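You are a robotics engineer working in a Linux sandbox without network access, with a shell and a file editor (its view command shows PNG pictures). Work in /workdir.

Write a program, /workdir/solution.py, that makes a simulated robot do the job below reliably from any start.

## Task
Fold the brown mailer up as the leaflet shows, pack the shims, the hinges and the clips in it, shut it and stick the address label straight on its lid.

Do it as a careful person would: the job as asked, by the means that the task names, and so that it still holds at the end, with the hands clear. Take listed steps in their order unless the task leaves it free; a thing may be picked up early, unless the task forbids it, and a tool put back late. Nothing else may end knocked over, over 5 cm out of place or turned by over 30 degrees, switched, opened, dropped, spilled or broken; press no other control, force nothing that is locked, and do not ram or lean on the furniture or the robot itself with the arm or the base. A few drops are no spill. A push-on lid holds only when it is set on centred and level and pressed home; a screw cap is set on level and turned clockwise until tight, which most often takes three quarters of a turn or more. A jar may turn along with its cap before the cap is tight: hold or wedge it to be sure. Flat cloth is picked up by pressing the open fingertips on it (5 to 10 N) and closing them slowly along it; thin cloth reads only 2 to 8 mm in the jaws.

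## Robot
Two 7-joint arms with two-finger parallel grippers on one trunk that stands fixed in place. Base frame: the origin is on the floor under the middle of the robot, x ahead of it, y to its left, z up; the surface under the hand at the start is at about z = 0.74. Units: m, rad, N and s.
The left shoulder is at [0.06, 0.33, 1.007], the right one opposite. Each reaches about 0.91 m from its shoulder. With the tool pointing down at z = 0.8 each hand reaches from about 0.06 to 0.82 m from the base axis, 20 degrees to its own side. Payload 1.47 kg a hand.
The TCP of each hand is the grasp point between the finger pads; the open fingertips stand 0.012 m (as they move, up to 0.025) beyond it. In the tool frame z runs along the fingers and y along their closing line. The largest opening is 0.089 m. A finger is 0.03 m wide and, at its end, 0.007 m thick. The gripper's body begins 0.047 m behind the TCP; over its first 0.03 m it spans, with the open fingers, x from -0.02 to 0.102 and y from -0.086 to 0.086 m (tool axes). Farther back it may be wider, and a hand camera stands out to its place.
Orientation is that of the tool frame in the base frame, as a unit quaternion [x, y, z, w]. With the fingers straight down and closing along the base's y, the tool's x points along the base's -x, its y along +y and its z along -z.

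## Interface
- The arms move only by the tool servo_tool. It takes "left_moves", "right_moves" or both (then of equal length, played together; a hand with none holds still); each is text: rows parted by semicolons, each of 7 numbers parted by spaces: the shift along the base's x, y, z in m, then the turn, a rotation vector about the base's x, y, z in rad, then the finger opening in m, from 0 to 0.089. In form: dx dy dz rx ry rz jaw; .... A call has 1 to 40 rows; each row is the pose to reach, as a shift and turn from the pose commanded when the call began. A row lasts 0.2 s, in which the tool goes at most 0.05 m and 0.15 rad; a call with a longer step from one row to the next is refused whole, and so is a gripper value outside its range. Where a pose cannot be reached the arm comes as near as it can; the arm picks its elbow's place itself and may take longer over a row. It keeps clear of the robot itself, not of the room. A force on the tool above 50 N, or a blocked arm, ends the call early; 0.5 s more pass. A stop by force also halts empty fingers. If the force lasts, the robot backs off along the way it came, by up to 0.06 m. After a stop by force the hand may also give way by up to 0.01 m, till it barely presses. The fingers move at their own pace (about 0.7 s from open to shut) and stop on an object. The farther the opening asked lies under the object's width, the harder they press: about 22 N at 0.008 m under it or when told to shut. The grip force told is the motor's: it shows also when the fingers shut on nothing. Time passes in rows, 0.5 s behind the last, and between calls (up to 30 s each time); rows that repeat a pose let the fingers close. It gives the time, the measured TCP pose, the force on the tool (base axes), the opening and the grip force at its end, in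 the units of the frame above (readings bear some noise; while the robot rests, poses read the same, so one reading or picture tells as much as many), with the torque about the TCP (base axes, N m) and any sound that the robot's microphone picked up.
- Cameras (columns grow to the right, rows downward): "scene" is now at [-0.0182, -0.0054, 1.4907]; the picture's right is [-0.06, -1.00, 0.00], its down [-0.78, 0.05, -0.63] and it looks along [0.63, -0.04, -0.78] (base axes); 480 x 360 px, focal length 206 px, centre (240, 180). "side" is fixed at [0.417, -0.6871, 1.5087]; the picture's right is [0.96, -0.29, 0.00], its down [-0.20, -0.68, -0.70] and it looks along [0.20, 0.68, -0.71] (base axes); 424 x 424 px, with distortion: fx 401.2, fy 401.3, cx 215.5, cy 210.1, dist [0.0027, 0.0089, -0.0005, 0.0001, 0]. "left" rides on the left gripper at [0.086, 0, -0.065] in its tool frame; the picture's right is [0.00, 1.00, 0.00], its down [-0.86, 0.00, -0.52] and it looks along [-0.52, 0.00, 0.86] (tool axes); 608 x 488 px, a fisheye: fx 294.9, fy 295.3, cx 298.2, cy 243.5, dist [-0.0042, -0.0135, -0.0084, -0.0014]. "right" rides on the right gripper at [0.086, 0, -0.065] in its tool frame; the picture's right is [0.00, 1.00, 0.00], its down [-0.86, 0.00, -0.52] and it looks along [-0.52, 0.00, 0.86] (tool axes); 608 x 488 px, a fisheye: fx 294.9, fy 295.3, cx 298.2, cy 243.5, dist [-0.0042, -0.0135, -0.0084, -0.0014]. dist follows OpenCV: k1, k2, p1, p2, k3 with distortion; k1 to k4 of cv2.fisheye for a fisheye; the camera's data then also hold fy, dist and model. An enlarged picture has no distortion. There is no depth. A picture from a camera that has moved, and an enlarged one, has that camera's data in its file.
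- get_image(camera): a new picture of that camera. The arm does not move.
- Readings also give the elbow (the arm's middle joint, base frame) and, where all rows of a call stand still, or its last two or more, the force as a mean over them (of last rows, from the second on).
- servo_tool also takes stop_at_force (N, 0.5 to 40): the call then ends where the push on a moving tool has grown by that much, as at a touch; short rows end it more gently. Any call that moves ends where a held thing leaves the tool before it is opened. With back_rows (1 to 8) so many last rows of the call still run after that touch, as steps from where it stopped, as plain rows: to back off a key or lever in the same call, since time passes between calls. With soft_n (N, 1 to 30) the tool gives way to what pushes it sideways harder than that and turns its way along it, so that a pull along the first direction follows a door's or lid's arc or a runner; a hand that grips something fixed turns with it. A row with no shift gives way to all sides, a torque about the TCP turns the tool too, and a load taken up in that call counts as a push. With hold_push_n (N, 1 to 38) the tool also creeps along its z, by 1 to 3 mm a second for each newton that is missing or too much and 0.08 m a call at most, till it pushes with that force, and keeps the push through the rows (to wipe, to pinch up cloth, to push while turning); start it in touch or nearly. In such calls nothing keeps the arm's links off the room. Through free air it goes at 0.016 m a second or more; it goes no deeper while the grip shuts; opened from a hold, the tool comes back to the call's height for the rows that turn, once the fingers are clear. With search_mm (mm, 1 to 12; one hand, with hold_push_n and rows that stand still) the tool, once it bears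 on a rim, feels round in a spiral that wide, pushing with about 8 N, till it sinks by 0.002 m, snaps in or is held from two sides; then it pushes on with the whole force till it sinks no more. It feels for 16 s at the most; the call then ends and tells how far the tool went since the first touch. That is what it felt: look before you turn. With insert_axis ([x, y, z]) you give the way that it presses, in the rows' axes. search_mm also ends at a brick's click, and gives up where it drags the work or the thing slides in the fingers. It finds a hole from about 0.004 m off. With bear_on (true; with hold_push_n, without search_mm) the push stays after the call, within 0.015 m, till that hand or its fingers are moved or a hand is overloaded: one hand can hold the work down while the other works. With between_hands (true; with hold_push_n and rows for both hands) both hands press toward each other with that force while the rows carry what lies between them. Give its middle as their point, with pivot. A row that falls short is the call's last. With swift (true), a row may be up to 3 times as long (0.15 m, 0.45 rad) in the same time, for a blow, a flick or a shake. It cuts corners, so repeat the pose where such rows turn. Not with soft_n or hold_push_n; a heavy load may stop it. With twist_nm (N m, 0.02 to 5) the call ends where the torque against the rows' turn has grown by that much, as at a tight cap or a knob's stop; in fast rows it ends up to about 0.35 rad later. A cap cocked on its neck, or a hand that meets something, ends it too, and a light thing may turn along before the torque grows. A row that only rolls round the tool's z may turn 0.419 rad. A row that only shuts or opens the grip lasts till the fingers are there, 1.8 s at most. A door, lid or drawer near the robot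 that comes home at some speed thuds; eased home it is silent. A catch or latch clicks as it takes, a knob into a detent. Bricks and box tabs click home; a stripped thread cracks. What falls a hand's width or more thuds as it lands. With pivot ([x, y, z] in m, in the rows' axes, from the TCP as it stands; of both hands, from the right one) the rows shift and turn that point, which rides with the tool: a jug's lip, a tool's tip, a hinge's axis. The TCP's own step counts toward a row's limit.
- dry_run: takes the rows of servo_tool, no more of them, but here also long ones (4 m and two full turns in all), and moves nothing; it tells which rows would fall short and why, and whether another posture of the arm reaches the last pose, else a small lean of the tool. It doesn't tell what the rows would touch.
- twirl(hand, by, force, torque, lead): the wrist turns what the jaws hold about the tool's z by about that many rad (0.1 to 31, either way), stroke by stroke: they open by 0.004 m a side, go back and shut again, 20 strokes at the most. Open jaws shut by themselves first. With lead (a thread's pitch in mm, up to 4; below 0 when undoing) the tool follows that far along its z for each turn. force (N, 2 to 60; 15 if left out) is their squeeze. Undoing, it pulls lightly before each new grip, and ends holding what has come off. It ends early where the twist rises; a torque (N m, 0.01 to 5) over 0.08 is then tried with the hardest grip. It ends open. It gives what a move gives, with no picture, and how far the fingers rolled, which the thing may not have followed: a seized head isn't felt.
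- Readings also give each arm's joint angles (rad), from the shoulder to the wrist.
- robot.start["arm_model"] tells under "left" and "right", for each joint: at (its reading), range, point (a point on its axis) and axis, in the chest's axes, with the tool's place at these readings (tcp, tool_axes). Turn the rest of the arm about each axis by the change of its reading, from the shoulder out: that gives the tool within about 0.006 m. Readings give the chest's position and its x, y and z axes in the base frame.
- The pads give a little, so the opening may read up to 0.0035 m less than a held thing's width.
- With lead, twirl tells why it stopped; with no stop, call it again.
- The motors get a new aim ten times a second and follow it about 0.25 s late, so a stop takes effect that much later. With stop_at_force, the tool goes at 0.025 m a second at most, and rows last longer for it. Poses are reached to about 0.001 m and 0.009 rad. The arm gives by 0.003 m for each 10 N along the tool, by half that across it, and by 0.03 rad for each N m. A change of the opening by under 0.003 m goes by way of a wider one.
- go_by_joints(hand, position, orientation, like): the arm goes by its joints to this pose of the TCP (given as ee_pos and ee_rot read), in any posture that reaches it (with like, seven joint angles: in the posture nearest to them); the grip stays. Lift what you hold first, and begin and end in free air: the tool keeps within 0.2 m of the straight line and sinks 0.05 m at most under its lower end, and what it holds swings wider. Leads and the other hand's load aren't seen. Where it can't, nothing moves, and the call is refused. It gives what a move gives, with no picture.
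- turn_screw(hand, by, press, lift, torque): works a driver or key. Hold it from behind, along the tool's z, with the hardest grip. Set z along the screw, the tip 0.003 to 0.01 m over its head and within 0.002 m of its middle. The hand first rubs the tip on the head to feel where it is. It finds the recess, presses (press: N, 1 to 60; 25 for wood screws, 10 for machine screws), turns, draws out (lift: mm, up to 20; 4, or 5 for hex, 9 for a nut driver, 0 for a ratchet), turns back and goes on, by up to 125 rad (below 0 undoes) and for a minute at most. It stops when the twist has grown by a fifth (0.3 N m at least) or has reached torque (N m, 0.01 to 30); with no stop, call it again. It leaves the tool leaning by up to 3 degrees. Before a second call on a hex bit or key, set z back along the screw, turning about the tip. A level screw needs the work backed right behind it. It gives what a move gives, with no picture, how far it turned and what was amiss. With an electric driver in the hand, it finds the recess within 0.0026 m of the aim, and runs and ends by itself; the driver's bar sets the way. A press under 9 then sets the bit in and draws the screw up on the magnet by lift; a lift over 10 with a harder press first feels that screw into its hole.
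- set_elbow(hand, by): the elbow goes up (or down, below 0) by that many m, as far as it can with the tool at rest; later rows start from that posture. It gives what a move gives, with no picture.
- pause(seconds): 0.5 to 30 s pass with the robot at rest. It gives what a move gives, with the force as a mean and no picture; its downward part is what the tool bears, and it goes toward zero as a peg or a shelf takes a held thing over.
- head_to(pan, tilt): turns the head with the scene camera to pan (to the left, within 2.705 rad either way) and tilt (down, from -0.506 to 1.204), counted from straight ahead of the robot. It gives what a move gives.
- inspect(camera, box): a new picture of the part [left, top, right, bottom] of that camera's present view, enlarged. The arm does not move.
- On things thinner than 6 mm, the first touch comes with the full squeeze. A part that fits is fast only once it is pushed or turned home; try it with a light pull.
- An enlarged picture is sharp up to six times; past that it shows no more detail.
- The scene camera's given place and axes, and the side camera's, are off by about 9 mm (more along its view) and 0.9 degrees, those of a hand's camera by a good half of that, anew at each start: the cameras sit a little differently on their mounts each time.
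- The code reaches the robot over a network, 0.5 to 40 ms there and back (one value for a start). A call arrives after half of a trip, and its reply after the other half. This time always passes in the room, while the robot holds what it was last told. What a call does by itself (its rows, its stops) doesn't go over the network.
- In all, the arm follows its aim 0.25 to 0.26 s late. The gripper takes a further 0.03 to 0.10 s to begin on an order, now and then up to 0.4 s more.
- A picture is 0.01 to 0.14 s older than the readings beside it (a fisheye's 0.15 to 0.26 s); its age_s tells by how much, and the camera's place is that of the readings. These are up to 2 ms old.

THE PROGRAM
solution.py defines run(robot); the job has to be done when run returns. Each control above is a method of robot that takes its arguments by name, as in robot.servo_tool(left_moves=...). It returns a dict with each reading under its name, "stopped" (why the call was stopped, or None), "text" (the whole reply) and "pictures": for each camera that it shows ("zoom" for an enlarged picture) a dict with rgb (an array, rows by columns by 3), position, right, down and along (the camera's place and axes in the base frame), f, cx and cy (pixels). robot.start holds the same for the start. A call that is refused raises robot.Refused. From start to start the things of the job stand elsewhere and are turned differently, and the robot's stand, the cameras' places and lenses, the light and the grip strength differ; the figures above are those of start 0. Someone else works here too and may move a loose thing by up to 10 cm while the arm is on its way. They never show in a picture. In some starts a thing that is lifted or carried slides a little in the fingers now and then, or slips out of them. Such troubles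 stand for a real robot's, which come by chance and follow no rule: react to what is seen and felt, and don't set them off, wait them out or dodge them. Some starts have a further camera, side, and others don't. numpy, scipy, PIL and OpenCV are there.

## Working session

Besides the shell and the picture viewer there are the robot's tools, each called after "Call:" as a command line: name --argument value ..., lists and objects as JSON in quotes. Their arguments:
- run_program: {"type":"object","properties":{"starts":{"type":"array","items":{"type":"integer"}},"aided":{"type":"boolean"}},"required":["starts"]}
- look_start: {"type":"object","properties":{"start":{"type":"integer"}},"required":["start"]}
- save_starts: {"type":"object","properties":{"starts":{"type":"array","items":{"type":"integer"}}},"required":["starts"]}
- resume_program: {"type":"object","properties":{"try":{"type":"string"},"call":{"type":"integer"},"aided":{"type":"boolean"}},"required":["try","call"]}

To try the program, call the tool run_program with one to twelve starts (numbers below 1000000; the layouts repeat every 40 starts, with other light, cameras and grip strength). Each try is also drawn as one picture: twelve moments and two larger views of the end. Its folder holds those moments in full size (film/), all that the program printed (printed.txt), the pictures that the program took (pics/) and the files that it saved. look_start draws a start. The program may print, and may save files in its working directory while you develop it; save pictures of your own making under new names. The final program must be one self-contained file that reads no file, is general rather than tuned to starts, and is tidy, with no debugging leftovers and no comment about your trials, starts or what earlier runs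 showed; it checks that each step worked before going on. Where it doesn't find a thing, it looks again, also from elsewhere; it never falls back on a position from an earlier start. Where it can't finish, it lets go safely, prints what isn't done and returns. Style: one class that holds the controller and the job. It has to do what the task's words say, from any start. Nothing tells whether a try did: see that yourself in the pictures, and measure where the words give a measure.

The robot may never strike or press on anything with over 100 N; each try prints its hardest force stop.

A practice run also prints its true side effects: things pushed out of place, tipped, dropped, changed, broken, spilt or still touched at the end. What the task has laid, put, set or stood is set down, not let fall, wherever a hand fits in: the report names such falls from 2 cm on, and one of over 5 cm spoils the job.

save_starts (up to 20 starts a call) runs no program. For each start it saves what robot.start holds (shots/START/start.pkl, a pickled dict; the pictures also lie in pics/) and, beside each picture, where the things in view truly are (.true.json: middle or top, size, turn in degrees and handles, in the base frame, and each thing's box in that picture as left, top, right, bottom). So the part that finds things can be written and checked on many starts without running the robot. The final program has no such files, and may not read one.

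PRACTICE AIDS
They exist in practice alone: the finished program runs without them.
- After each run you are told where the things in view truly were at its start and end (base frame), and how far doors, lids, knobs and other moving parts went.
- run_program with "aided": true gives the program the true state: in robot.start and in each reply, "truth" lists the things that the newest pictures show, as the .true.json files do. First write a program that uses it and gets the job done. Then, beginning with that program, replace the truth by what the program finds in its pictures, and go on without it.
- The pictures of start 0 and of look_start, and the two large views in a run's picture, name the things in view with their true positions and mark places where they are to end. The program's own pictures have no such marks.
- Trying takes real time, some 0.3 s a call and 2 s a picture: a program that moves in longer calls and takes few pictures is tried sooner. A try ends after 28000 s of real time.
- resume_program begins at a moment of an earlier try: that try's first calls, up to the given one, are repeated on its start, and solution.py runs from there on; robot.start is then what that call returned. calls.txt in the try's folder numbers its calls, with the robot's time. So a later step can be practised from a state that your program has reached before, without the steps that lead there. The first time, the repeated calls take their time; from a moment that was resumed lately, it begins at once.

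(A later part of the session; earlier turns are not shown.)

```bash
cd /workdir && wc -l ctl.py see.py move.py fold.py rest.py dev.py e4.py final.py && cat ctl.py
```

```text
  300 ctl.py
  218 see.py
  126 move.py
  236 fold.py
  411 rest.py
  107 dev.py
    5 e4.py
   15 final.py
 1418 total
import contextlib
import functools
import itertools
import re

import cv2
import numpy as np
from scipy.optimize import least_squares
from scipy.spatial.transform import Rotation as Rot

L, R = -1, 1
NAME = {L: 'left', R: 'right'}
TABLE = 740.0
SHOULDER = {L: np.array([60, 330]), R: np.array([60, -330])}
REACH = 715
KEYS = ('u', 'v', 'z', 'a', 'lu', 'lv', 'w', 'ox', 'oy')
D = dict

# Outline of the flat blank, anticlockwise: u runs along the box, v toward its lid, from the middle of its floor.
HALF = [(0, -117), (7.5, -120), (10.5, -127.3), (94.8, -127.3), (94.8, -125.3), (121, -123.8), (146, -109.5), (146, -56.8), (170.2, -56.8),
        (177, -52.6), (247.1, -50), (247.1, -39), (249.4, -37), (249.4, -21), (247.1, -19), (247.1, 19), (249.4, 21), (249.4, 37),
        (247.1, 39), (247.1, 50), (177, 52.6), (170.2, 56.8), (146, 56.8), (146, 109.5), (121, 123.8), (94.8, 125.3), (96, 131.5),
        (106.5, 135), (117, 141), (135, 157), (149.7, 176), (149.7, 206.5), (87, 229), (82.3, 235.2), (82.3, 279), (79.7, 290),
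        (71.7, 298.3), (60.5, 301)]
BLANK = np.array(HALF + [(-u, v) for u, v in HALF[::-1]])
OUTLINE = D(blank=BLANK, strips=BLANK[abs(BLANK[:, 1]) < 57])
# The room that the hands need round the blank while they fold it.
ZONE = np.array([(-280, -150), (280, -150), (325, -60), (325, 60), (280, 150), (170, 235), (95, 315), (-95, 315), (-215, 290),
                 (-215, 215), (-280, 150), (-325, 60), (-325, -60)])
NOTCH = np.array([154, 72.3])
PACKETS = ('shims', 'hinges', 'clips')
# Length, width, and the heights of foot and top over the table.
SIZE = D(blank=(0, 0, 0, 3), strips=(0, 0, 0, 3), tray=(199.6, 114, 0, 75), box=(199.6, 114, 0, 75), label=(90, 70, 75, 75.5),
         clips=(95, 52, 0, 16), hinges=(100, 50, 0, 16), shims=(110, 54, 0, 16))
# The parts of the half-folded mailer's outline that stand out against the table.
PART = D(strips=lambda u, v: abs(u) > 150, tray=lambda u, v: v < 30)
# log(red / green) and log(blue / green), counted from the grey of the table.
HUE = D(card=(0.19, -0.29), clips=(-0.25, 0.27), hinges=(0.45, -0.1), shims=(-0.25, -0.22))
CELL = 4
GRID = np.stack(np.meshgrid(np.arange(160, 1160, CELL), np.arange(-1000, 1000, CELL), indexing='ij'), -1).astype(float)


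def sind(a):
    return np.sin(np.radians(a))


def cosd(a):
    return np.cos(np.radians(a))


def turned(x=0, y=0, z=0):
    """Rotation matrix of a rotation vector in degrees."""
    return Rot.from_rotvec(np.radians([x, y, z])).as_matrix()


def between(a, b):
    """Rotation vector (rad) that takes orientation a to b."""
    return Rot.from_matrix(b @ a.T).as_rotvec()


def wrap(a, low=-180, span=360):
    return (a - low) % span + low


def steps(a, b, size):
    return np.linspace(a, b, int(np.ceil(abs(b - a) / size)) + 1)


def tip_length(w):
    """How far the fingertips stand beyond the TCP at opening w."""
    return np.sqrt(55 ** 2 - (w / 2 - 9) ** 2) - 30


def oblong(length, width):
    return np.array([(-1, -1), (1, -1), (1, 1), (-1, 1)]) * (length / 2, width / 2)


def outline(thing):
    return OUTLINE.get(thing, oblong(*SIZE[thing][:2]))


def placed(points, place):
    """Points (u, v) of something that lies at (x, y, yaw), in the base frame."""
    return np.asarray(points) @ turned(z=place[2])[:2, :2].T + place[:2]


def standing(place):
    """Origin and axes of something that stands on the table at (x, y, yaw)."""
    return np.array([place[0], place[1], TABLE]), turned(z=place[2])


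def drawn(polygons, shape=GRID.shape[:2], corner=GRID[0, 0]):
    """The cells of the table's map that these polygons cover."""
    cells = np.zeros(shape, np.uint8)
    for polygon in polygons:
        cv2.fillPoly(cells, [np.int32(np.round((polygon - corner)[:, ::-1] / CELL * 16))], 1, shift=4)
    return cells


def grown(cells, by):
    return cv2.dilate(np.uint8(cells), cv2.getStructuringElement(cv2.MORPH_ELLIPSE, (2 * round(by / CELL) + 1,) * 2))


def clearance(cells):
    """Distance of every cell of the map from the nearest of these cells."""
    return CELL * cv2.distanceTransform(np.uint8(cells == 0), cv2.DIST_L2, 5)


def lookup(cells, points):
    index = np.clip(np.round((points - GRID[0, 0]) / CELL).astype(int), 0, np.array(cells.shape) - 1)
    return cells[index[..., 0], index[..., 1]]


def largest(cells):
    """The convex hull of the largest patch on the map."""
    rims = cv2.findContours(cv2.morphologyEx(np.uint8(cells), cv2.MORPH_OPEN, np.ones((3, 3))), cv2.RETR_EXTERNAL, cv2.CHAIN_APPROX_SIMPLE)[0]
    return cv2.convexHull(max(rims, key=cv2.contourArea))[:, 0, ::-1] * CELL + GRID[0, 0]


def apart(a, b):
    """How far two places differ, in mm; a degree counts as 2 mm."""
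    return np.hypot(np.linalg.norm(a[:2] - b[:2]), 2 * wrap(a[2] - b[2], -90, 180))


def tries(trouble, count=3):
    """Loop a few times; a loop that is not left by then ends the job."""
    yield from range(count)
    raise RuntimeError(trouble)


def sampled(image, pixels, outside=np.nan):
    pixels = np.float32(pixels - 0.5)
    return cv2.remap(image, pixels[..., 0], pixels[..., 1], cv2.INTER_LINEAR, borderValue=(outside,) * 3)


class Job:
    def __init__(self, robot):
        self.robot = robot
        self.last = robot.start
        self.cmd = {h: self.pose(h) for h in NAME}
        self.jaw = {h: float(np.clip(self.width(h), 0, 89)) for h in NAME}
        self.offset = {h: (0, 0) for h in NAME}
        self.pressing = {}
        self.clicks = 0
        self.load = None
        self.todo = ['fold', 'pack', 'shut', 'label']
        self.mount = {camera: np.zeros(6) for camera in ('scene', *NAME.values())}
        self.grey = {}
        self.at = {}
        self.frame((0, 0, -90))

    # ------------------------------------------------------------ controller

    def pose(self, h):
        return (1000 * np.array(self.last[NAME[h] + '_ee_pos']),
                Rot.from_quat(self.last[NAME[h] + '_ee_rot']).as_matrix())

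    def width(self, h):
        return 1000 * self.last[NAME[h] + '_gripper_width']

    def force(self, h):
        """Force on the tool in the hand's own u, v, z."""
        f = self.last.get(NAME[h] + '_mean force', self.last[NAME[h] + '_ft_force'])
        return self.axes.T @ np.array(f) * [h, 1, 1]

    def frame(self, place):
        """Count waypoints from this (x, y, yaw) on the table."""
        self.place = np.array(place, float)
        self.origin, self.axes = standing(place)

    def point(self, u, v, z):
        return self.origin + self.axes @ [u, v, z]

    def tool(self, h, p):
        u, v, z, a, lu, lv, w, ox, oy = p
        rot = self.axes @ turned(lv, -h * lu) @ turned(z=-90 - h * a) @ np.diag([-1., 1, -1])
        return self.point(h * u, v, z) - rot @ [ox, h * oy, tip_length(w)], rot

    def waypoint(self, h, pose, w, offset):
        """The inverse of tool."""
        rot = self.axes.T @ pose[1]
        axis = np.cross([0, 0, -1], rot[:, 2])
        size = np.linalg.norm(axis)
        lean = np.degrees(axis / max(size, 1e-9) * np.arctan2(size, -rot[2, 2]))
        x = turned(*-lean) @ rot[:, 0]
        a = wrap(np.degrees(np.arctan2(h * x[0], x[1])), -205 + h * wrap(self.place[2] + 90))
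        q = self.axes.T @ (pose[0] - self.origin) + rot @ [offset[0], h * offset[1], tip_length(w)]
        return np.array([h * q[0], q[1], q[2], a, -h * lean[1], lean[0], w, *offset])

    def tip(self, h):
        return self.waypoint(h, self.pose(h), self.width(h), self.offset[h])

    def legs(self, h, ways):
        now, out = self.waypoint(h, self.cmd[h], self.jaw[h], self.offset[h]), []
        for way in ways:
            a = now.copy()
            a[7:] = way.get('ox', now[7]), way.get('oy', now[8])
            a[:3] = self.waypoint(h, self.tool(h, now), now[6], a[7:])[:3]
            now = np.array([way.get(k, a[i]) + way.get('d' + k, 0) for i, k in enumerate(KEYS)], float)
            out.append((a, now))
        self.offset[h] = tuple(now[7:])
        return out

    def go(self, moves, speed=45, turn=8, rest=0, **options):
        """Run each hand through its waypoints, at so many mm and degrees a row at most."""
        moves = {h: [m] if isinstance(m, dict) else list(m) for h, m in moves.items()}
        count = max(map(len, moves.values()))
        legs = {h: self.legs(h, m + [{}] * (count - len(m))) for h, m in moves.items()}
        rows, jaw = {h: [] for h in legs}, dict(self.jaw)
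        for k in range(count):
            n = 1
            for h in legs:
                a, b = legs[h][k]
                poses = [self.tool(h, a + (b - a) * t) for t in np.linspace(0, 1, 9)]
                for p, q in zip(poses, poses[1:]):
                    n = max(n, 8 * np.linalg.norm(q[0] - p[0]) / speed,
                            8 * np.degrees(np.linalg.norm(between(p[1], q[1]))) / turn)
            n = int(np.ceil(n - 1e-3))
            for h in legs:
                a, b = legs[h][k]
                for i in range(1, n + 1):
                    p = a + (b - a) * i / n
                    if i == n or min(abs(p[6] - jaw[h]), abs(p[6] - b[6])) >= 3.2:
                        jaw[h] = p[6]
                    rows[h].append((*self.tool(h, p), jaw[h]))
        return self.play({h: r + r[-1:] * rest for h, r in rows.items()}, **options)

    def text(self, h, rows):
        """Absolute rows (position, orientation, opening) as the servo takes them."""
        return '; '.join(' '.join('%.5f' % x for x in [*(p - self.cmd[h][0]) / 1000, *between(self.cmd[h][1], rot), w / 1000])
                         for p, rot, w in rows)

    def play(self, rows, **options):
        """Send rows to the servo. False if they end early, at a touch that was asked for or because the load has slipped out."""
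        stalls = 0
        while any(rows.values()):
            gap = int(max(max(np.linalg.norm(r[0][0] - self.cmd[h][0]) / 48,
                              np.linalg.norm(between(self.cmd[h][1], r[0][1])) / 0.146) for h, r in rows.items()))
            for h, r in rows.items():
                p, rot = self.cmd[h]
                turn = np.degrees(between(rot, r[0][1]))
                r[:0] = [(p + (r[0][0] - p) * t, turned(*turn * t) @ rot, r[0][2])
                         for t in np.arange(1, gap + 1) / (gap + 1)]
            n = 0
            while n < 40 and all(n < len(r) and np.linalg.norm(between(self.cmd[h][1], r[n][1])) < 2.9
                                 for h, r in rows.items()):
                n += 1
            self.last = self.robot.servo_tool(**{NAME[h] + '_moves': self.text(h, r[:n]) for h, r in rows.items()}, **options)
            why, lines = self.last['stopped'] or '', self.last['text'].split('\n')
            short = ''.join(line for line in lines if 'out of reach' in line)
            if why or short:
                row = re.search(r'row (\d+)', why or short)
                n = min(n, int(row.group(1))) if row else n
            self.heard(why, short)
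            self.clicks += sum(line.count('click') for line in lines if line.startswith('heard'))
            for h, r in rows.items():
                free = np.linalg.norm(self.force(h)) < 1.8 and n == len(r)
                self.cmd[h] = self.pose(h) if why or short or free else r[n - 1][:2]
                self.jaw[h] = r[n - 1][2]
            holder = [h for h in self.pressing if h not in rows and NAME[h] + ' hand' in why]
            if self.load and not self.holds(self.load):
                self.load = None
                return False
            if holder:
                self.press_again(holder[0])
            elif why and 'stop_at_force' in options:
                return False
            elif why and 'held thing' not in why:
                raise RuntimeError('a move was cut short: ' + why)
            far = any(float(m) + 0.1 * float(rad) > 0.02 for m, rad in re.findall(r'short by ([\d.]+) m and ([\d.]+) rad', short))
            stalls += bool(why or short) * (1 if why or far else 0.25)
            if stalls > 6:
                raise RuntimeError('the arm does not get where it should')
            rows = {h: r[n - bool(why or far):] for h, r in rows.items()}
        return True

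    def swing(self, h, position, rot, like):
        """Go to a pose by the joints, in the posture nearest to the one given."""
        self.last = self.robot.go_by_joints(hand=NAME[h], position=(np.array(position) / 1000).tolist(),
                                            orientation=Rot.from_matrix(rot).as_quat().tolist(), like=like)
        self.cmd[h] = self.pose(h)

    def aside(self, hands=(L, R), x=300):
        """Raise the hands and take them out of the scene camera's view."""
        self.frame((0, 0, -90))
        for h in hands:
            if np.linalg.norm(self.pose(h)[0] - (x, -540 * h, 1050)) > 25:
                self.rise(h, 230)
                try:
                    self.swing(h, (x, -540 * h, 1050), np.diag([1., -1, -1]), [-0.6 * h, 0, 0, 1.6, 0, 1.6, -0.6 * h])
                except self.robot.Refused:
                    self.go({h: D(u=540, v=x, z=295, a=-120, lu=0, lv=0, ox=0, oy=0)})

    def rise(self, h, z):
        """Lift the hand to at least that height; a far-stretched one comes nearer as it rises."""
        at = self.tip(h)
        if at[2] < z:
            inward = SHOULDER[h] - self.pose(h)[0][:2]
            back = inward @ self.axes[:2, :2] * max(0, 1 - 670 / np.linalg.norm(inward)) * (z > 120)
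            self.go({h: [D(z=max(at[2], min(z, 120))), D(z=z, du=h * back[0], dv=back[1])]})
```

```bash
cd /workdir && cat rest.py
```

```text
    # ------------------------------------------------------------ the lid

    def fold_wing(self, h, gap=8):
        """Plough the wing round with the front finger, then squeeze it almost flat onto the lid."""
        at = lambda u, v, w=52: D(u=u, v=v, w=w, oy=-w / 2)
        arc = lambda t: at(88 + 42 * cosd(t), 64 - 42 * sind(t))
        self.go({h: [D(u=230, v=0, z=150), D(at(200, 84), z=137, a=-90, lu=-72, lv=0, ox=0), at(130, 84)]})
        self.note('behind', h)
        self.go({h: [arc(t) for t in steps(0, 75, 15)] + [at(80, 20), at(51, 22)]}, speed=20)
        self.note('ploughed', h)
        self.go({h: [at(51, 24, 33), at(51, 56 - gap, gap)]}, speed=8, rest=1)
        self.note('squeezed w%.1f' % self.width(h), h)
        self.go({h: [at(51, 24, 36), at(60, 18, 46), at(84, 18), at(104, 20)]}, speed=12)
        self.go({h: at(200, 10)})
        self.note('wing')

    def hold_side(self, h):
        """Pinch the top of a side wall, in front of the folded wing."""
        self.go({h: [D(u=200, v=-60, z=140, a=-180, lu=0, lv=25, w=34, ox=0, oy=0), D(u=95, v=-43, z=103), D(v=-22, z=58)]})
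        self.go({h: D(w=0)}, rest=1)
        self.note('holding w%.1f' % self.width(h), h)

    def crease_tuck(self, h):
        """Pinch the tuck flap and swing the lid back under it: the flap takes a set and the lid stays out of the way."""
        def at(lid, tuck, along=42):
            return D(v=54.5 - 107.5 * sind(lid) - along * sind(lid + tuck), lv=lid + tuck,
                     z=73.7 + 107.5 * cosd(lid) + along * cosd(lid + tuck))
        self.go({h: [D(u=200, z=280, a=-90, lu=0, lv=0, w=60, ox=0, oy=0), D(at(0, 0, 95), u=25), at(0, 0)]})
        self.go({h: D(w=0)}, rest=1)
        self.note('tuck w%.1f' % self.width(h), h)
        self.go({h: [at(-85 * t, 120 * t) for t in np.linspace(0, 1, 14)[1:]]}, speed=20, turn=5)
        self.note('bent', h)
        self.go({h: [at(-85 + 35 * t, 120 - 50 * t) for t in np.linspace(0, 1, 7)[1:]]}, speed=20, turn=5)
        self.note('eased', h)
        self.go({h: [D(w=40), at(-50, 70, 100)]})
        self.note('tuck rest')

    def behind_front(self, v):
        """Waypoints that set the closed fingers low against the front wall."""
        return [D(u=200, v=-100, z=200, w=0), D(u=-5, v=-100, z=70, a=-90, lu=-15, lv=55, ox=0, oy=4), D(v=-64, z=27), D(v=v)]

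    def shut(self, h):
        """Push the lid over with one hand, while the other bends the tuck flap in behind the front wall.
        The levers are such that the two pushes cancel, for the box slides easily."""
        def on(lid, tuck, along):
            turn = lid + tuck
            return (55.5 - 107.5 * sind(lid) - along * sind(turn) + 1.5 * cosd(turn),
                    73.7 + 107.5 * cosd(lid) + along * cosd(turn) + 1.5 * sind(turn))
        def push(lid, lever):
            v, z = on(lid, 0, (lever - 107.5) * (lid > 0))
            return D(v=v, z=z + (lever - 107.5) * (lid <= 0))
        guide = lambda *at: D(zip('vz', on(*at)))
        self.go({h: [D(u=230, v=60, z=160, w=0), D(u=170, v=162, z=118, a=0, lu=-15, lv=0, ox=-15, oy=0), D(u=5)], -h: self.behind_front(-59)})
        self.note('behind', h)
        self.go({h: [push(t, 82) for t in steps(-48, 15, 10)]}, speed=15)
        self.go({h: [push(t, 90) for t in (22, 29, 36)]}, speed=8)
        self.note('creased', h)
        self.go({h: [push(30, 84), push(28, 68)]}, speed=8)
        self.note('back', h)
        self.go({-h: [D(v=-115, z=60), D(v=-135, z=195), guide(28, 40, 48)]})
        both = lambda *path: {h: [push(at[0], 68) for at in path], -h: [guide(*at) for at in path]}
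        self.go(both((28, 58, 47), (28, 80, 47), (28, 100, 47), (29, 115, 47), (36, 117, 49)), speed=8, rest=1)
        self.note('tucked', -h)
        inside = self.go(both((44, 117, 52), (52, 117, 52), (58, 116, 45), (66, 109, 34)), speed=8, stop_at_force=15)
        self.note('inside %s' % inside, -h)
        self.go({-h: [D(dv=-20, dz=4), D(u=60, v=-130, z=150)]})
        self.note('off', h)
        if inside and self.go({h: [push(76, 70), push(86, 80)]}, speed=10, stop_at_force=5):
            self.note('down', h)
            self.go({h: push(96, 80)}, speed=3)
            self.note('pressed', h)
        self.go({h: [D(dz=12), D(z=190)]}, speed=20)
        self.note('shut')

    # ------------------------------------------------------------ the packets

    def over(self, place):
        """Count waypoints from a packet's place; returns the least lean with which the left hand reaches it."""
        self.frame((*place[:2], wrap(place[2], -135, 180)))
        inward = (SHOULDER[L] - place[:2]) @ self.axes[:2, :2]
        gap = lambda lean: np.linalg.norm(inward - 280 * sind(lean) * (1, -1))
        return min(itertools.product(range(-30, 31, 5), (-7, 0, 7)), key=lambda lean: max(gap(lean) - 700, 0) + 0.1 * np.hypot(*lean))

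    def holds(self, name):
        return abs(self.width(L) - SIZE[name][1]) < 6

    def pick(self, name):
        """Take a packet by its long sides, after a last look from just above it. Returns the height of the grip."""
        width = SIZE[name][1]
        for _ in tries('I cannot pick up the ' + name, 8):
            place = self.at[name]
            lu, lv = self.over(place)
            z = max(7, 2 + 15 * sind(abs(lu)) + 30 * sind(abs(lv)))
            high = 50 if np.hypot(*self.tip(L)[:2]) < 110 else 115
            self.rise(L, high)
            self.go({L: [D(u=0, v=0, z=high, a=-90, lu=lu, lv=lv, w=width + 20, ox=0, oy=0), D(z=50)]})
            if not self.spot(name, 'left', 0.45):
                self.find(name)
            elif apart(place, self.at[name]) < 10:
                self.frame(self.place + (*(self.at[name] - place)[:2], wrap(self.at[name][2] - place[2], -90, 180)))
                if self.go({L: [D(u=0, v=0, z=35, a=-90, lu=lu, lv=lv), D(z=z)]}, stop_at_force=8):
                    self.go({L: D(w=width - 14)}, rest=1)
                    self.note('picked %s w%.1f' % (name, self.width(L)), L)
                    if self.holds(name):
                        self.load = name
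                        if self.go({L: D(z=45)}):
                            return z
                self.go({L: [D(w=width + 20), D(z=50)]})

    def set_down(self, name, z, play):
        """Lower the held packet and let go of it."""
        if self.load:
            self.go({L: [D(z=z + 14), D(z=z + 6), D(z=z)]}, speed=15, rest=1)
        self.note('set', L)
        self.load = None
        self.go({L: [D(w=SIZE[name][1] + play), {}, D(z=120)]})

    def lay_aside(self, name, busy):
        z = self.pick(name)
        place = self.parking(name, busy, [self.place[2]] if z > 7 else (-90, -45, 0, 45))
        self.frame(place)
        self.go({L: D(u=0, v=0, a=-90)})
        self.set_down(name, z, 16)

    def pack(self):
        """Stack the packets along the box. The hand's links meet the walls just before the first one meets the floor."""
        for level, name in enumerate(PACKETS):
            inside = list(itertools.product(range(-80, 81, 4), range(-44, 45, 4), [19 + 16 * level]))
            for _ in tries('the %s do not get into the box' % name, 6):
                z = self.pick(name) + max(4 + 16 * level, 15)
                self.frame(self.at['mailer'])
                self.go({L: [D(u=230, v=-35, a=-90), D(z=105), D(u=25), D(u=0, v=2, z=100), D(z=z + 16)]})
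                self.note('in box w%.1f' % self.width(L), L)
                self.set_down(name, z, 5)
                self.go({L: [D(v=-35), D(u=0, a=-90, lu=0, lv=0)]})
                share = self.shows(self.look('left'), name, inside)
                self.note('packed %.2f' % share, L)
                self.go({L: D(u=230)})
                if share > 0.025:
                    break
                self.find(name)
        self.done('pack')

    # ------------------------------------------------------------ the label

    def label_grip(self, side, back, z, lean=75, shift=0):
        """The right hand at the label's free corner, coming from so many degrees right of its front."""
        return D(u=32 + shift + (back - 2) * sind(side), v=-20 - 12 * sind(side) ** 2 - back * cosd(side), z=z,
                 a=90 - side, lu=-lean * sind(side), lv=lean * cosd(side))

    def label_side(self, failed):
        """The side from which the arm can both take and lay the label, with its wrist well off the table's right end."""
        def reaches(thing, *ways):
            self.frame(self.at[thing])
            rows = [(*self.tool(R, a + (b - a) * t), 0) for a, b in self.legs(R, ways) for t in steps(0, 1, 0.15)[1:]]
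            return 'short' not in self.robot.dry_run(right_moves=self.text(R, rows))['text']
        right = self.table.any(0).argmax() * CELL + GRID[0, 0, 1]
        sides, cost = np.arange(0, 91, 10), []
        for side in sides:
            grip = functools.partial(self.label_grip, side)
            fine = (side not in failed
                    and reaches('mailer', grip(0, 220, 0, 20), grip(0, 140, 75, 20), grip(0, 87, 65, 20), grip(35, 230, 20, 20))
                    and reaches('label', grip(35, 150), grip(35, 90), grip(0, 77), grip(0, 140), grip(0, 250, 0)))
            cost.append(400 * (not fine))
        self.note('sides %s' % [int(c > 0) for c in cost])
        wrists = placed(np.transpose([32 + 265 * sind(sides), -25 - 265 * cosd(sides)]), self.at['label'])
        cost = np.convolve(cost, (0.15, 1, 0.15), 'same') + 2 * np.maximum(right + 90 - wrists[:, 1], 0) + 0.3 * abs(sides - 30)
        return sides[cost.argmin()]

    def take_label(self):
        """Pinch the overhanging corner and roll it up: the label peels from that end. Returns the grip."""
        failed = []
        for _ in tries('I cannot get hold of the label', 8):
            place = self.at['label']
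            self.frame(place)
            self.go({R: [D(u=0, v=0, z=170, a=0, lu=0, lv=0, w=89, ox=0, oy=0), D(z=130)]})
            if not self.spot('label', 'right', 0.5):
                self.find('label')
            elif apart(place, self.at['label']) < 10:
                side = self.label_side(failed)
                self.frame(self.at['label'])
                grip = functools.partial(self.label_grip, side)
                try:
                    self.go({R: [D(grip(35, 150), w=30), grip(35, 90)]})
                except RuntimeError:
                    failed.append(side)
                    self.aside((R,))
                    continue
                self.go({R: grip(0, 77.7)}, speed=15)
                self.go({R: D(w=0)}, rest=2)
                self.note('pinch side %d w%.1f' % (side, self.width(R)), R)
                (p, rot), hinge = self.cmd[R], self.point(15, 0, 75.5)
                rolls = [turned(*-t * self.axes[:, 1]) for t in steps(3, 21, 3)]
                self.play({R: [(hinge + roll @ (p - hinge), roll @ rot, 0) for roll in rolls]})
                self.note('rolled', R)
                self.go({R: D(dz=8)}, speed=2)
                self.note('lifted', R)
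                self.go({R: grip(0, 140)}, speed=15)
                self.go({R: grip(0, 250, 0)})
                self.note('up', R)
                taken = not self.spot('label', 'right', 0.5)
                self.aside((R,))
                if taken:
                    return grip

    def lay_label(self, grip, goal):
        """Lower the held label onto the lid; where the left camera shows it askew, lift it and lay it anew."""
        aim = self.at['mailer']
        self.go({R: grip(0, 220, 0, 20), L: D(u=230, v=10, z=170, a=-90, lu=0, lv=0, w=0, ox=0, oy=0)})
        for _ in tries('the label does not lie straight'):
            self.frame(aim)
            self.go({R: grip(0, 140, shift=20)})
            self.note('over', R)
            self.go({R: [grip(0, 100, shift=20), grip(0, 92, 70, 20), grip(0, 87, 65, 20)]}, speed=15, turn=3)
            self.go({L: D(u=70, z=160)})
            self.at['label'] = goal
            if not self.spot('label', 'left', 0.35):
                raise RuntimeError('I have lost the label')
            self.note('laid %s' % np.round(self.at['label'] - goal, 1), R)
            turn = wrap(goal[2] - self.at['label'][2], -90, 180)
            if abs(turn) < 3.5 and apart(self.at['label'], goal) < 14:
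                break
            aim = np.array([*placed(aim[:2] - self.at['label'][:2], np.array([*goal[:2], turn])), aim[2] + turn])
            self.go({L: D(u=150)})
            self.go({R: grip(0, 140, shift=20)}, speed=5)

    def stick_label(self):
        """Lay the label a little right of the lid's middle, tack it with the left hand, then press it on all over."""
        self.push_out(R if self.at['mailer'][1] > 30 else L)
        grip = self.take_label()
        self.track('box')
        goal = np.array([*placed((20, 0), self.place), self.place[2]])
        self.lay_label(grip, goal)
        self.go({L: [D(u=100, v=10, z=170, a=0, lu=-25), D(u=10, v=3, z=100)]})
        self.go({L: D(z=70)}, speed=4)
        self.note('tack', L)
        self.go({R: D(w=8)}, rest=2)
        self.go({R: grip(30, 97, 60, 20)}, speed=4)
        self.note('out', R)
        self.go({L: D(z=100), R: grip(35, 130, 45, 20)})
        self.go({L: D(u=100, z=130, a=-90, lu=0), R: grip(35, 230, 20, 20)})
        self.aside((R,))
        self.frame(self.at['mailer'])
        for v, u in itertools.product((0, 23, -23), (10, -5, -20, -35, -50)):
            top = 73.5 + 0.035 * v
            self.go({L: [D(u=u, v=v, z=top + 8), D(z=top + 1), D(self.deeper(L, u, v, 9), z=top - 9), {}, {},
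                         D(u=u, v=v, z=top + 1), D(z=top + 8)]}, speed=15)
        self.go({L: D(u=-20, v=0, z=140, w=89)})
        seen = self.spot('label', 'left')
        self.note('label %s %s' % (seen, np.round(self.at['label'] - goal, 1)))
        self.go({L: D(u=250, z=220)})
        if not seen or apart(self.at['label'], goal) > 20:
            raise RuntimeError('the label is not straight on the lid')
        self.done('label')

    # ------------------------------------------------------------ the job

    def hold_down(self, h):
        """Hold the blank by the end of this hand's own side."""
        if h in self.pressing:
            self.let_go(h, 100)
            self.track('strips', L, R)
        self.go({h: D(u=230, v=0, z=100, a=90 * h, lu=0, lv=0)})
        self.press(h, u=210, v=0, a=90 * h, lu=-15, w=70)

    def fold_firmly(self, h, stroke):
        """Fold a flap, and again if the blank gave way instead."""
        for _ in tries('the blank gives way and does not fold', 4):
            stroke(h)
            moved = self.track('strips', h)
            self.note('moved %.1f' % moved)
            if moved > 12:
                self.hold_down(-h)
            if moved < 6:
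                break

    def fold_walls(self):
        """Raise the front and back walls and turn their ears in."""
        self.frame(self.at['mailer'])
        self.crease_first(L)
        self.hold_down(R)
        self.track('strips', L)
        self.go({L: D(u=150, v=60, z=140, a=-120, lu=-30, lv=0, ox=0, oy=0)})
        self.raise_back(L)
        self.track('strips', L)
        self.fold_firmly(L, self.fold_back_ear)
        self.fold_firmly(L, self.raise_front)
        self.fold_firmly(L, self.fold_front_ear)
        self.let_go(R, 100)
        self.track('strips', L, R)
        self.hold_down(L)
        self.go({R: D(v=0, z=110, a=-90)})
        self.fold_firmly(R, self.fold_back_ear)
        self.stand_back_wall(R)
        self.go({R: D(u=210, v=0, z=110, lu=-30)})
        self.fold_firmly(R, self.fold_front_ear)
        self.let_go(L, 100)

    def fold_sides(self):
        """Roll each side over its ears until its tabs lock."""
        self.track('strips', L, R)
        self.pinch_ears(L)
        self.go({R: D(u=270, v=0, z=80, a=-120)})
        self.track('strips', R)
        self.raise_side(R)
        z = self.tip(L)[2]
        self.bear(L, 95.5, 0, 22, z - 5.5)
        self.note('nearly square', L)
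        self.tip_over(R)
        self.bear(L, 95.5, 0, 22, z - 8)
        self.note('drawn', L)
        self.roll_in(R)
        self.bear(L, 95.5, 0, 21)
        self.note('square', L)
        self.ease(L, 1.5)
        self.latch(R)
        self.unhand(L)
        self.go({L: [D(u=200), D(u=270, a=-120, lv=0)]})
        self.track('strips', L)
        self.raise_side(L)
        self.tip_over(L)
        self.roll_in(L)
        self.latch(L)

    def carry_back(self):
        """With a side in each hand, undo the shift that the folding has given the mailer."""
        grips, rows = {h: self.tip(h) + 2 * np.eye(9)[2] for h in NAME}, {h: [] for h in NAME}
        goal = self.at['mailer'] = self.at['workplace']
        for place in np.linspace(self.place, goal, int(apart(self.place, goal) / 10) + 2):
            self.frame(place)
            for h in NAME:
                rows[h].append((*self.tool(h, grips[h]), 0))
        self.play(rows)
        self.note('carried', L)

    def fold_lid(self):
        self.unhand(R)
        self.fold_wing(R)
        self.unhand(L)
        self.track('tray', L, R)
        self.hold_side(R)
        self.fold_wing(L)
        self.crease_tuck(L)
        self.go({L: D(u=200, v=0, z=250, lv=0)})
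        self.unhand(R, 120)
        self.go({R: D(u=300, v=-30, z=200, a=-90, lv=0), L: D(u=270)})
        self.track('tray', L, R)
        self.done('fold')

    def close(self):
        """Shut the lid, and look from the side that it stays down."""
        h = L if self.at['mailer'][1] > 30 else R
        above = list(itertools.product([-85 * h], range(-30, 21, 5), (95, 105)))
        self.go({L: D(u=300, z=200)})
        for _ in tries('the lid does not stay shut'):
            self.track('tray', L, R)
            self.shut(h)
            self.aside((-h,))
            self.frame(self.at['mailer'])
            self.go({h: D(u=170, v=0, z=190, a=90, lu=-15, w=89, ox=0)})
            share = self.shows(self.look(NAME[h]), 'card', above)
            self.note('ajar %.2f' % share)
            self.go({h: D(u=270, z=200, a=0, lu=0)})
            if share < 0.05:
                break
        self.done('shut')

    def push_out(self, h):
        """Push the shut box away from the robot, so that the right arm has room to lay the label."""
        self.track('box', L, R)
        self.go({h: self.behind_front(-62)})
        self.go({h: [D(v=max(515 - self.place[0], -62)), D(dv=-15)]}, speed=12)
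        self.go({h: [D(z=120), D(u=200, v=-60, z=200, lu=0, lv=0, oy=0)]})
        self.at['mailer'] = np.array([*placed((0, max(570 - self.place[0], 0)), self.place), self.place[2]])
        self.aside()
        self.track('box')

    def done(self, step):
        self.todo.remove(step)
        self.note('DONE ' + step)

    def work(self):
        self.settle_in()
        self.arrange()
        self.fold_walls()
        self.fold_sides()
        self.carry_back()
        self.fold_lid()
        self.pack()
        self.close()
        self.stick_label()

    def withdraw(self):
        """Set down what is carried, let go, and lift the hands clear."""
        self.pressing.clear()
        self.cmd = {h: self.pose(h) for h in NAME}
        for h in NAME:
            with contextlib.suppress(RuntimeError, self.robot.Refused):
                if h == L and self.load:
                    self.go({h: D(z=7)}, stop_at_force=6)
                    self.load = None
                self.go({h: D(dz=1, w=min(self.width(h) + 12, 89))}, rest=1)
                self.rise(h, 220)

    def run(self):
        try:
            self.work()
            print('The mailer is folded, packed, shut and labelled.')
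        except (RuntimeError, ValueError, self.robot.Refused) as trouble:
            print('Giving up: %s. Not done: %s.' % (trouble, ', '.join(self.todo)))
            self.withdraw()
```

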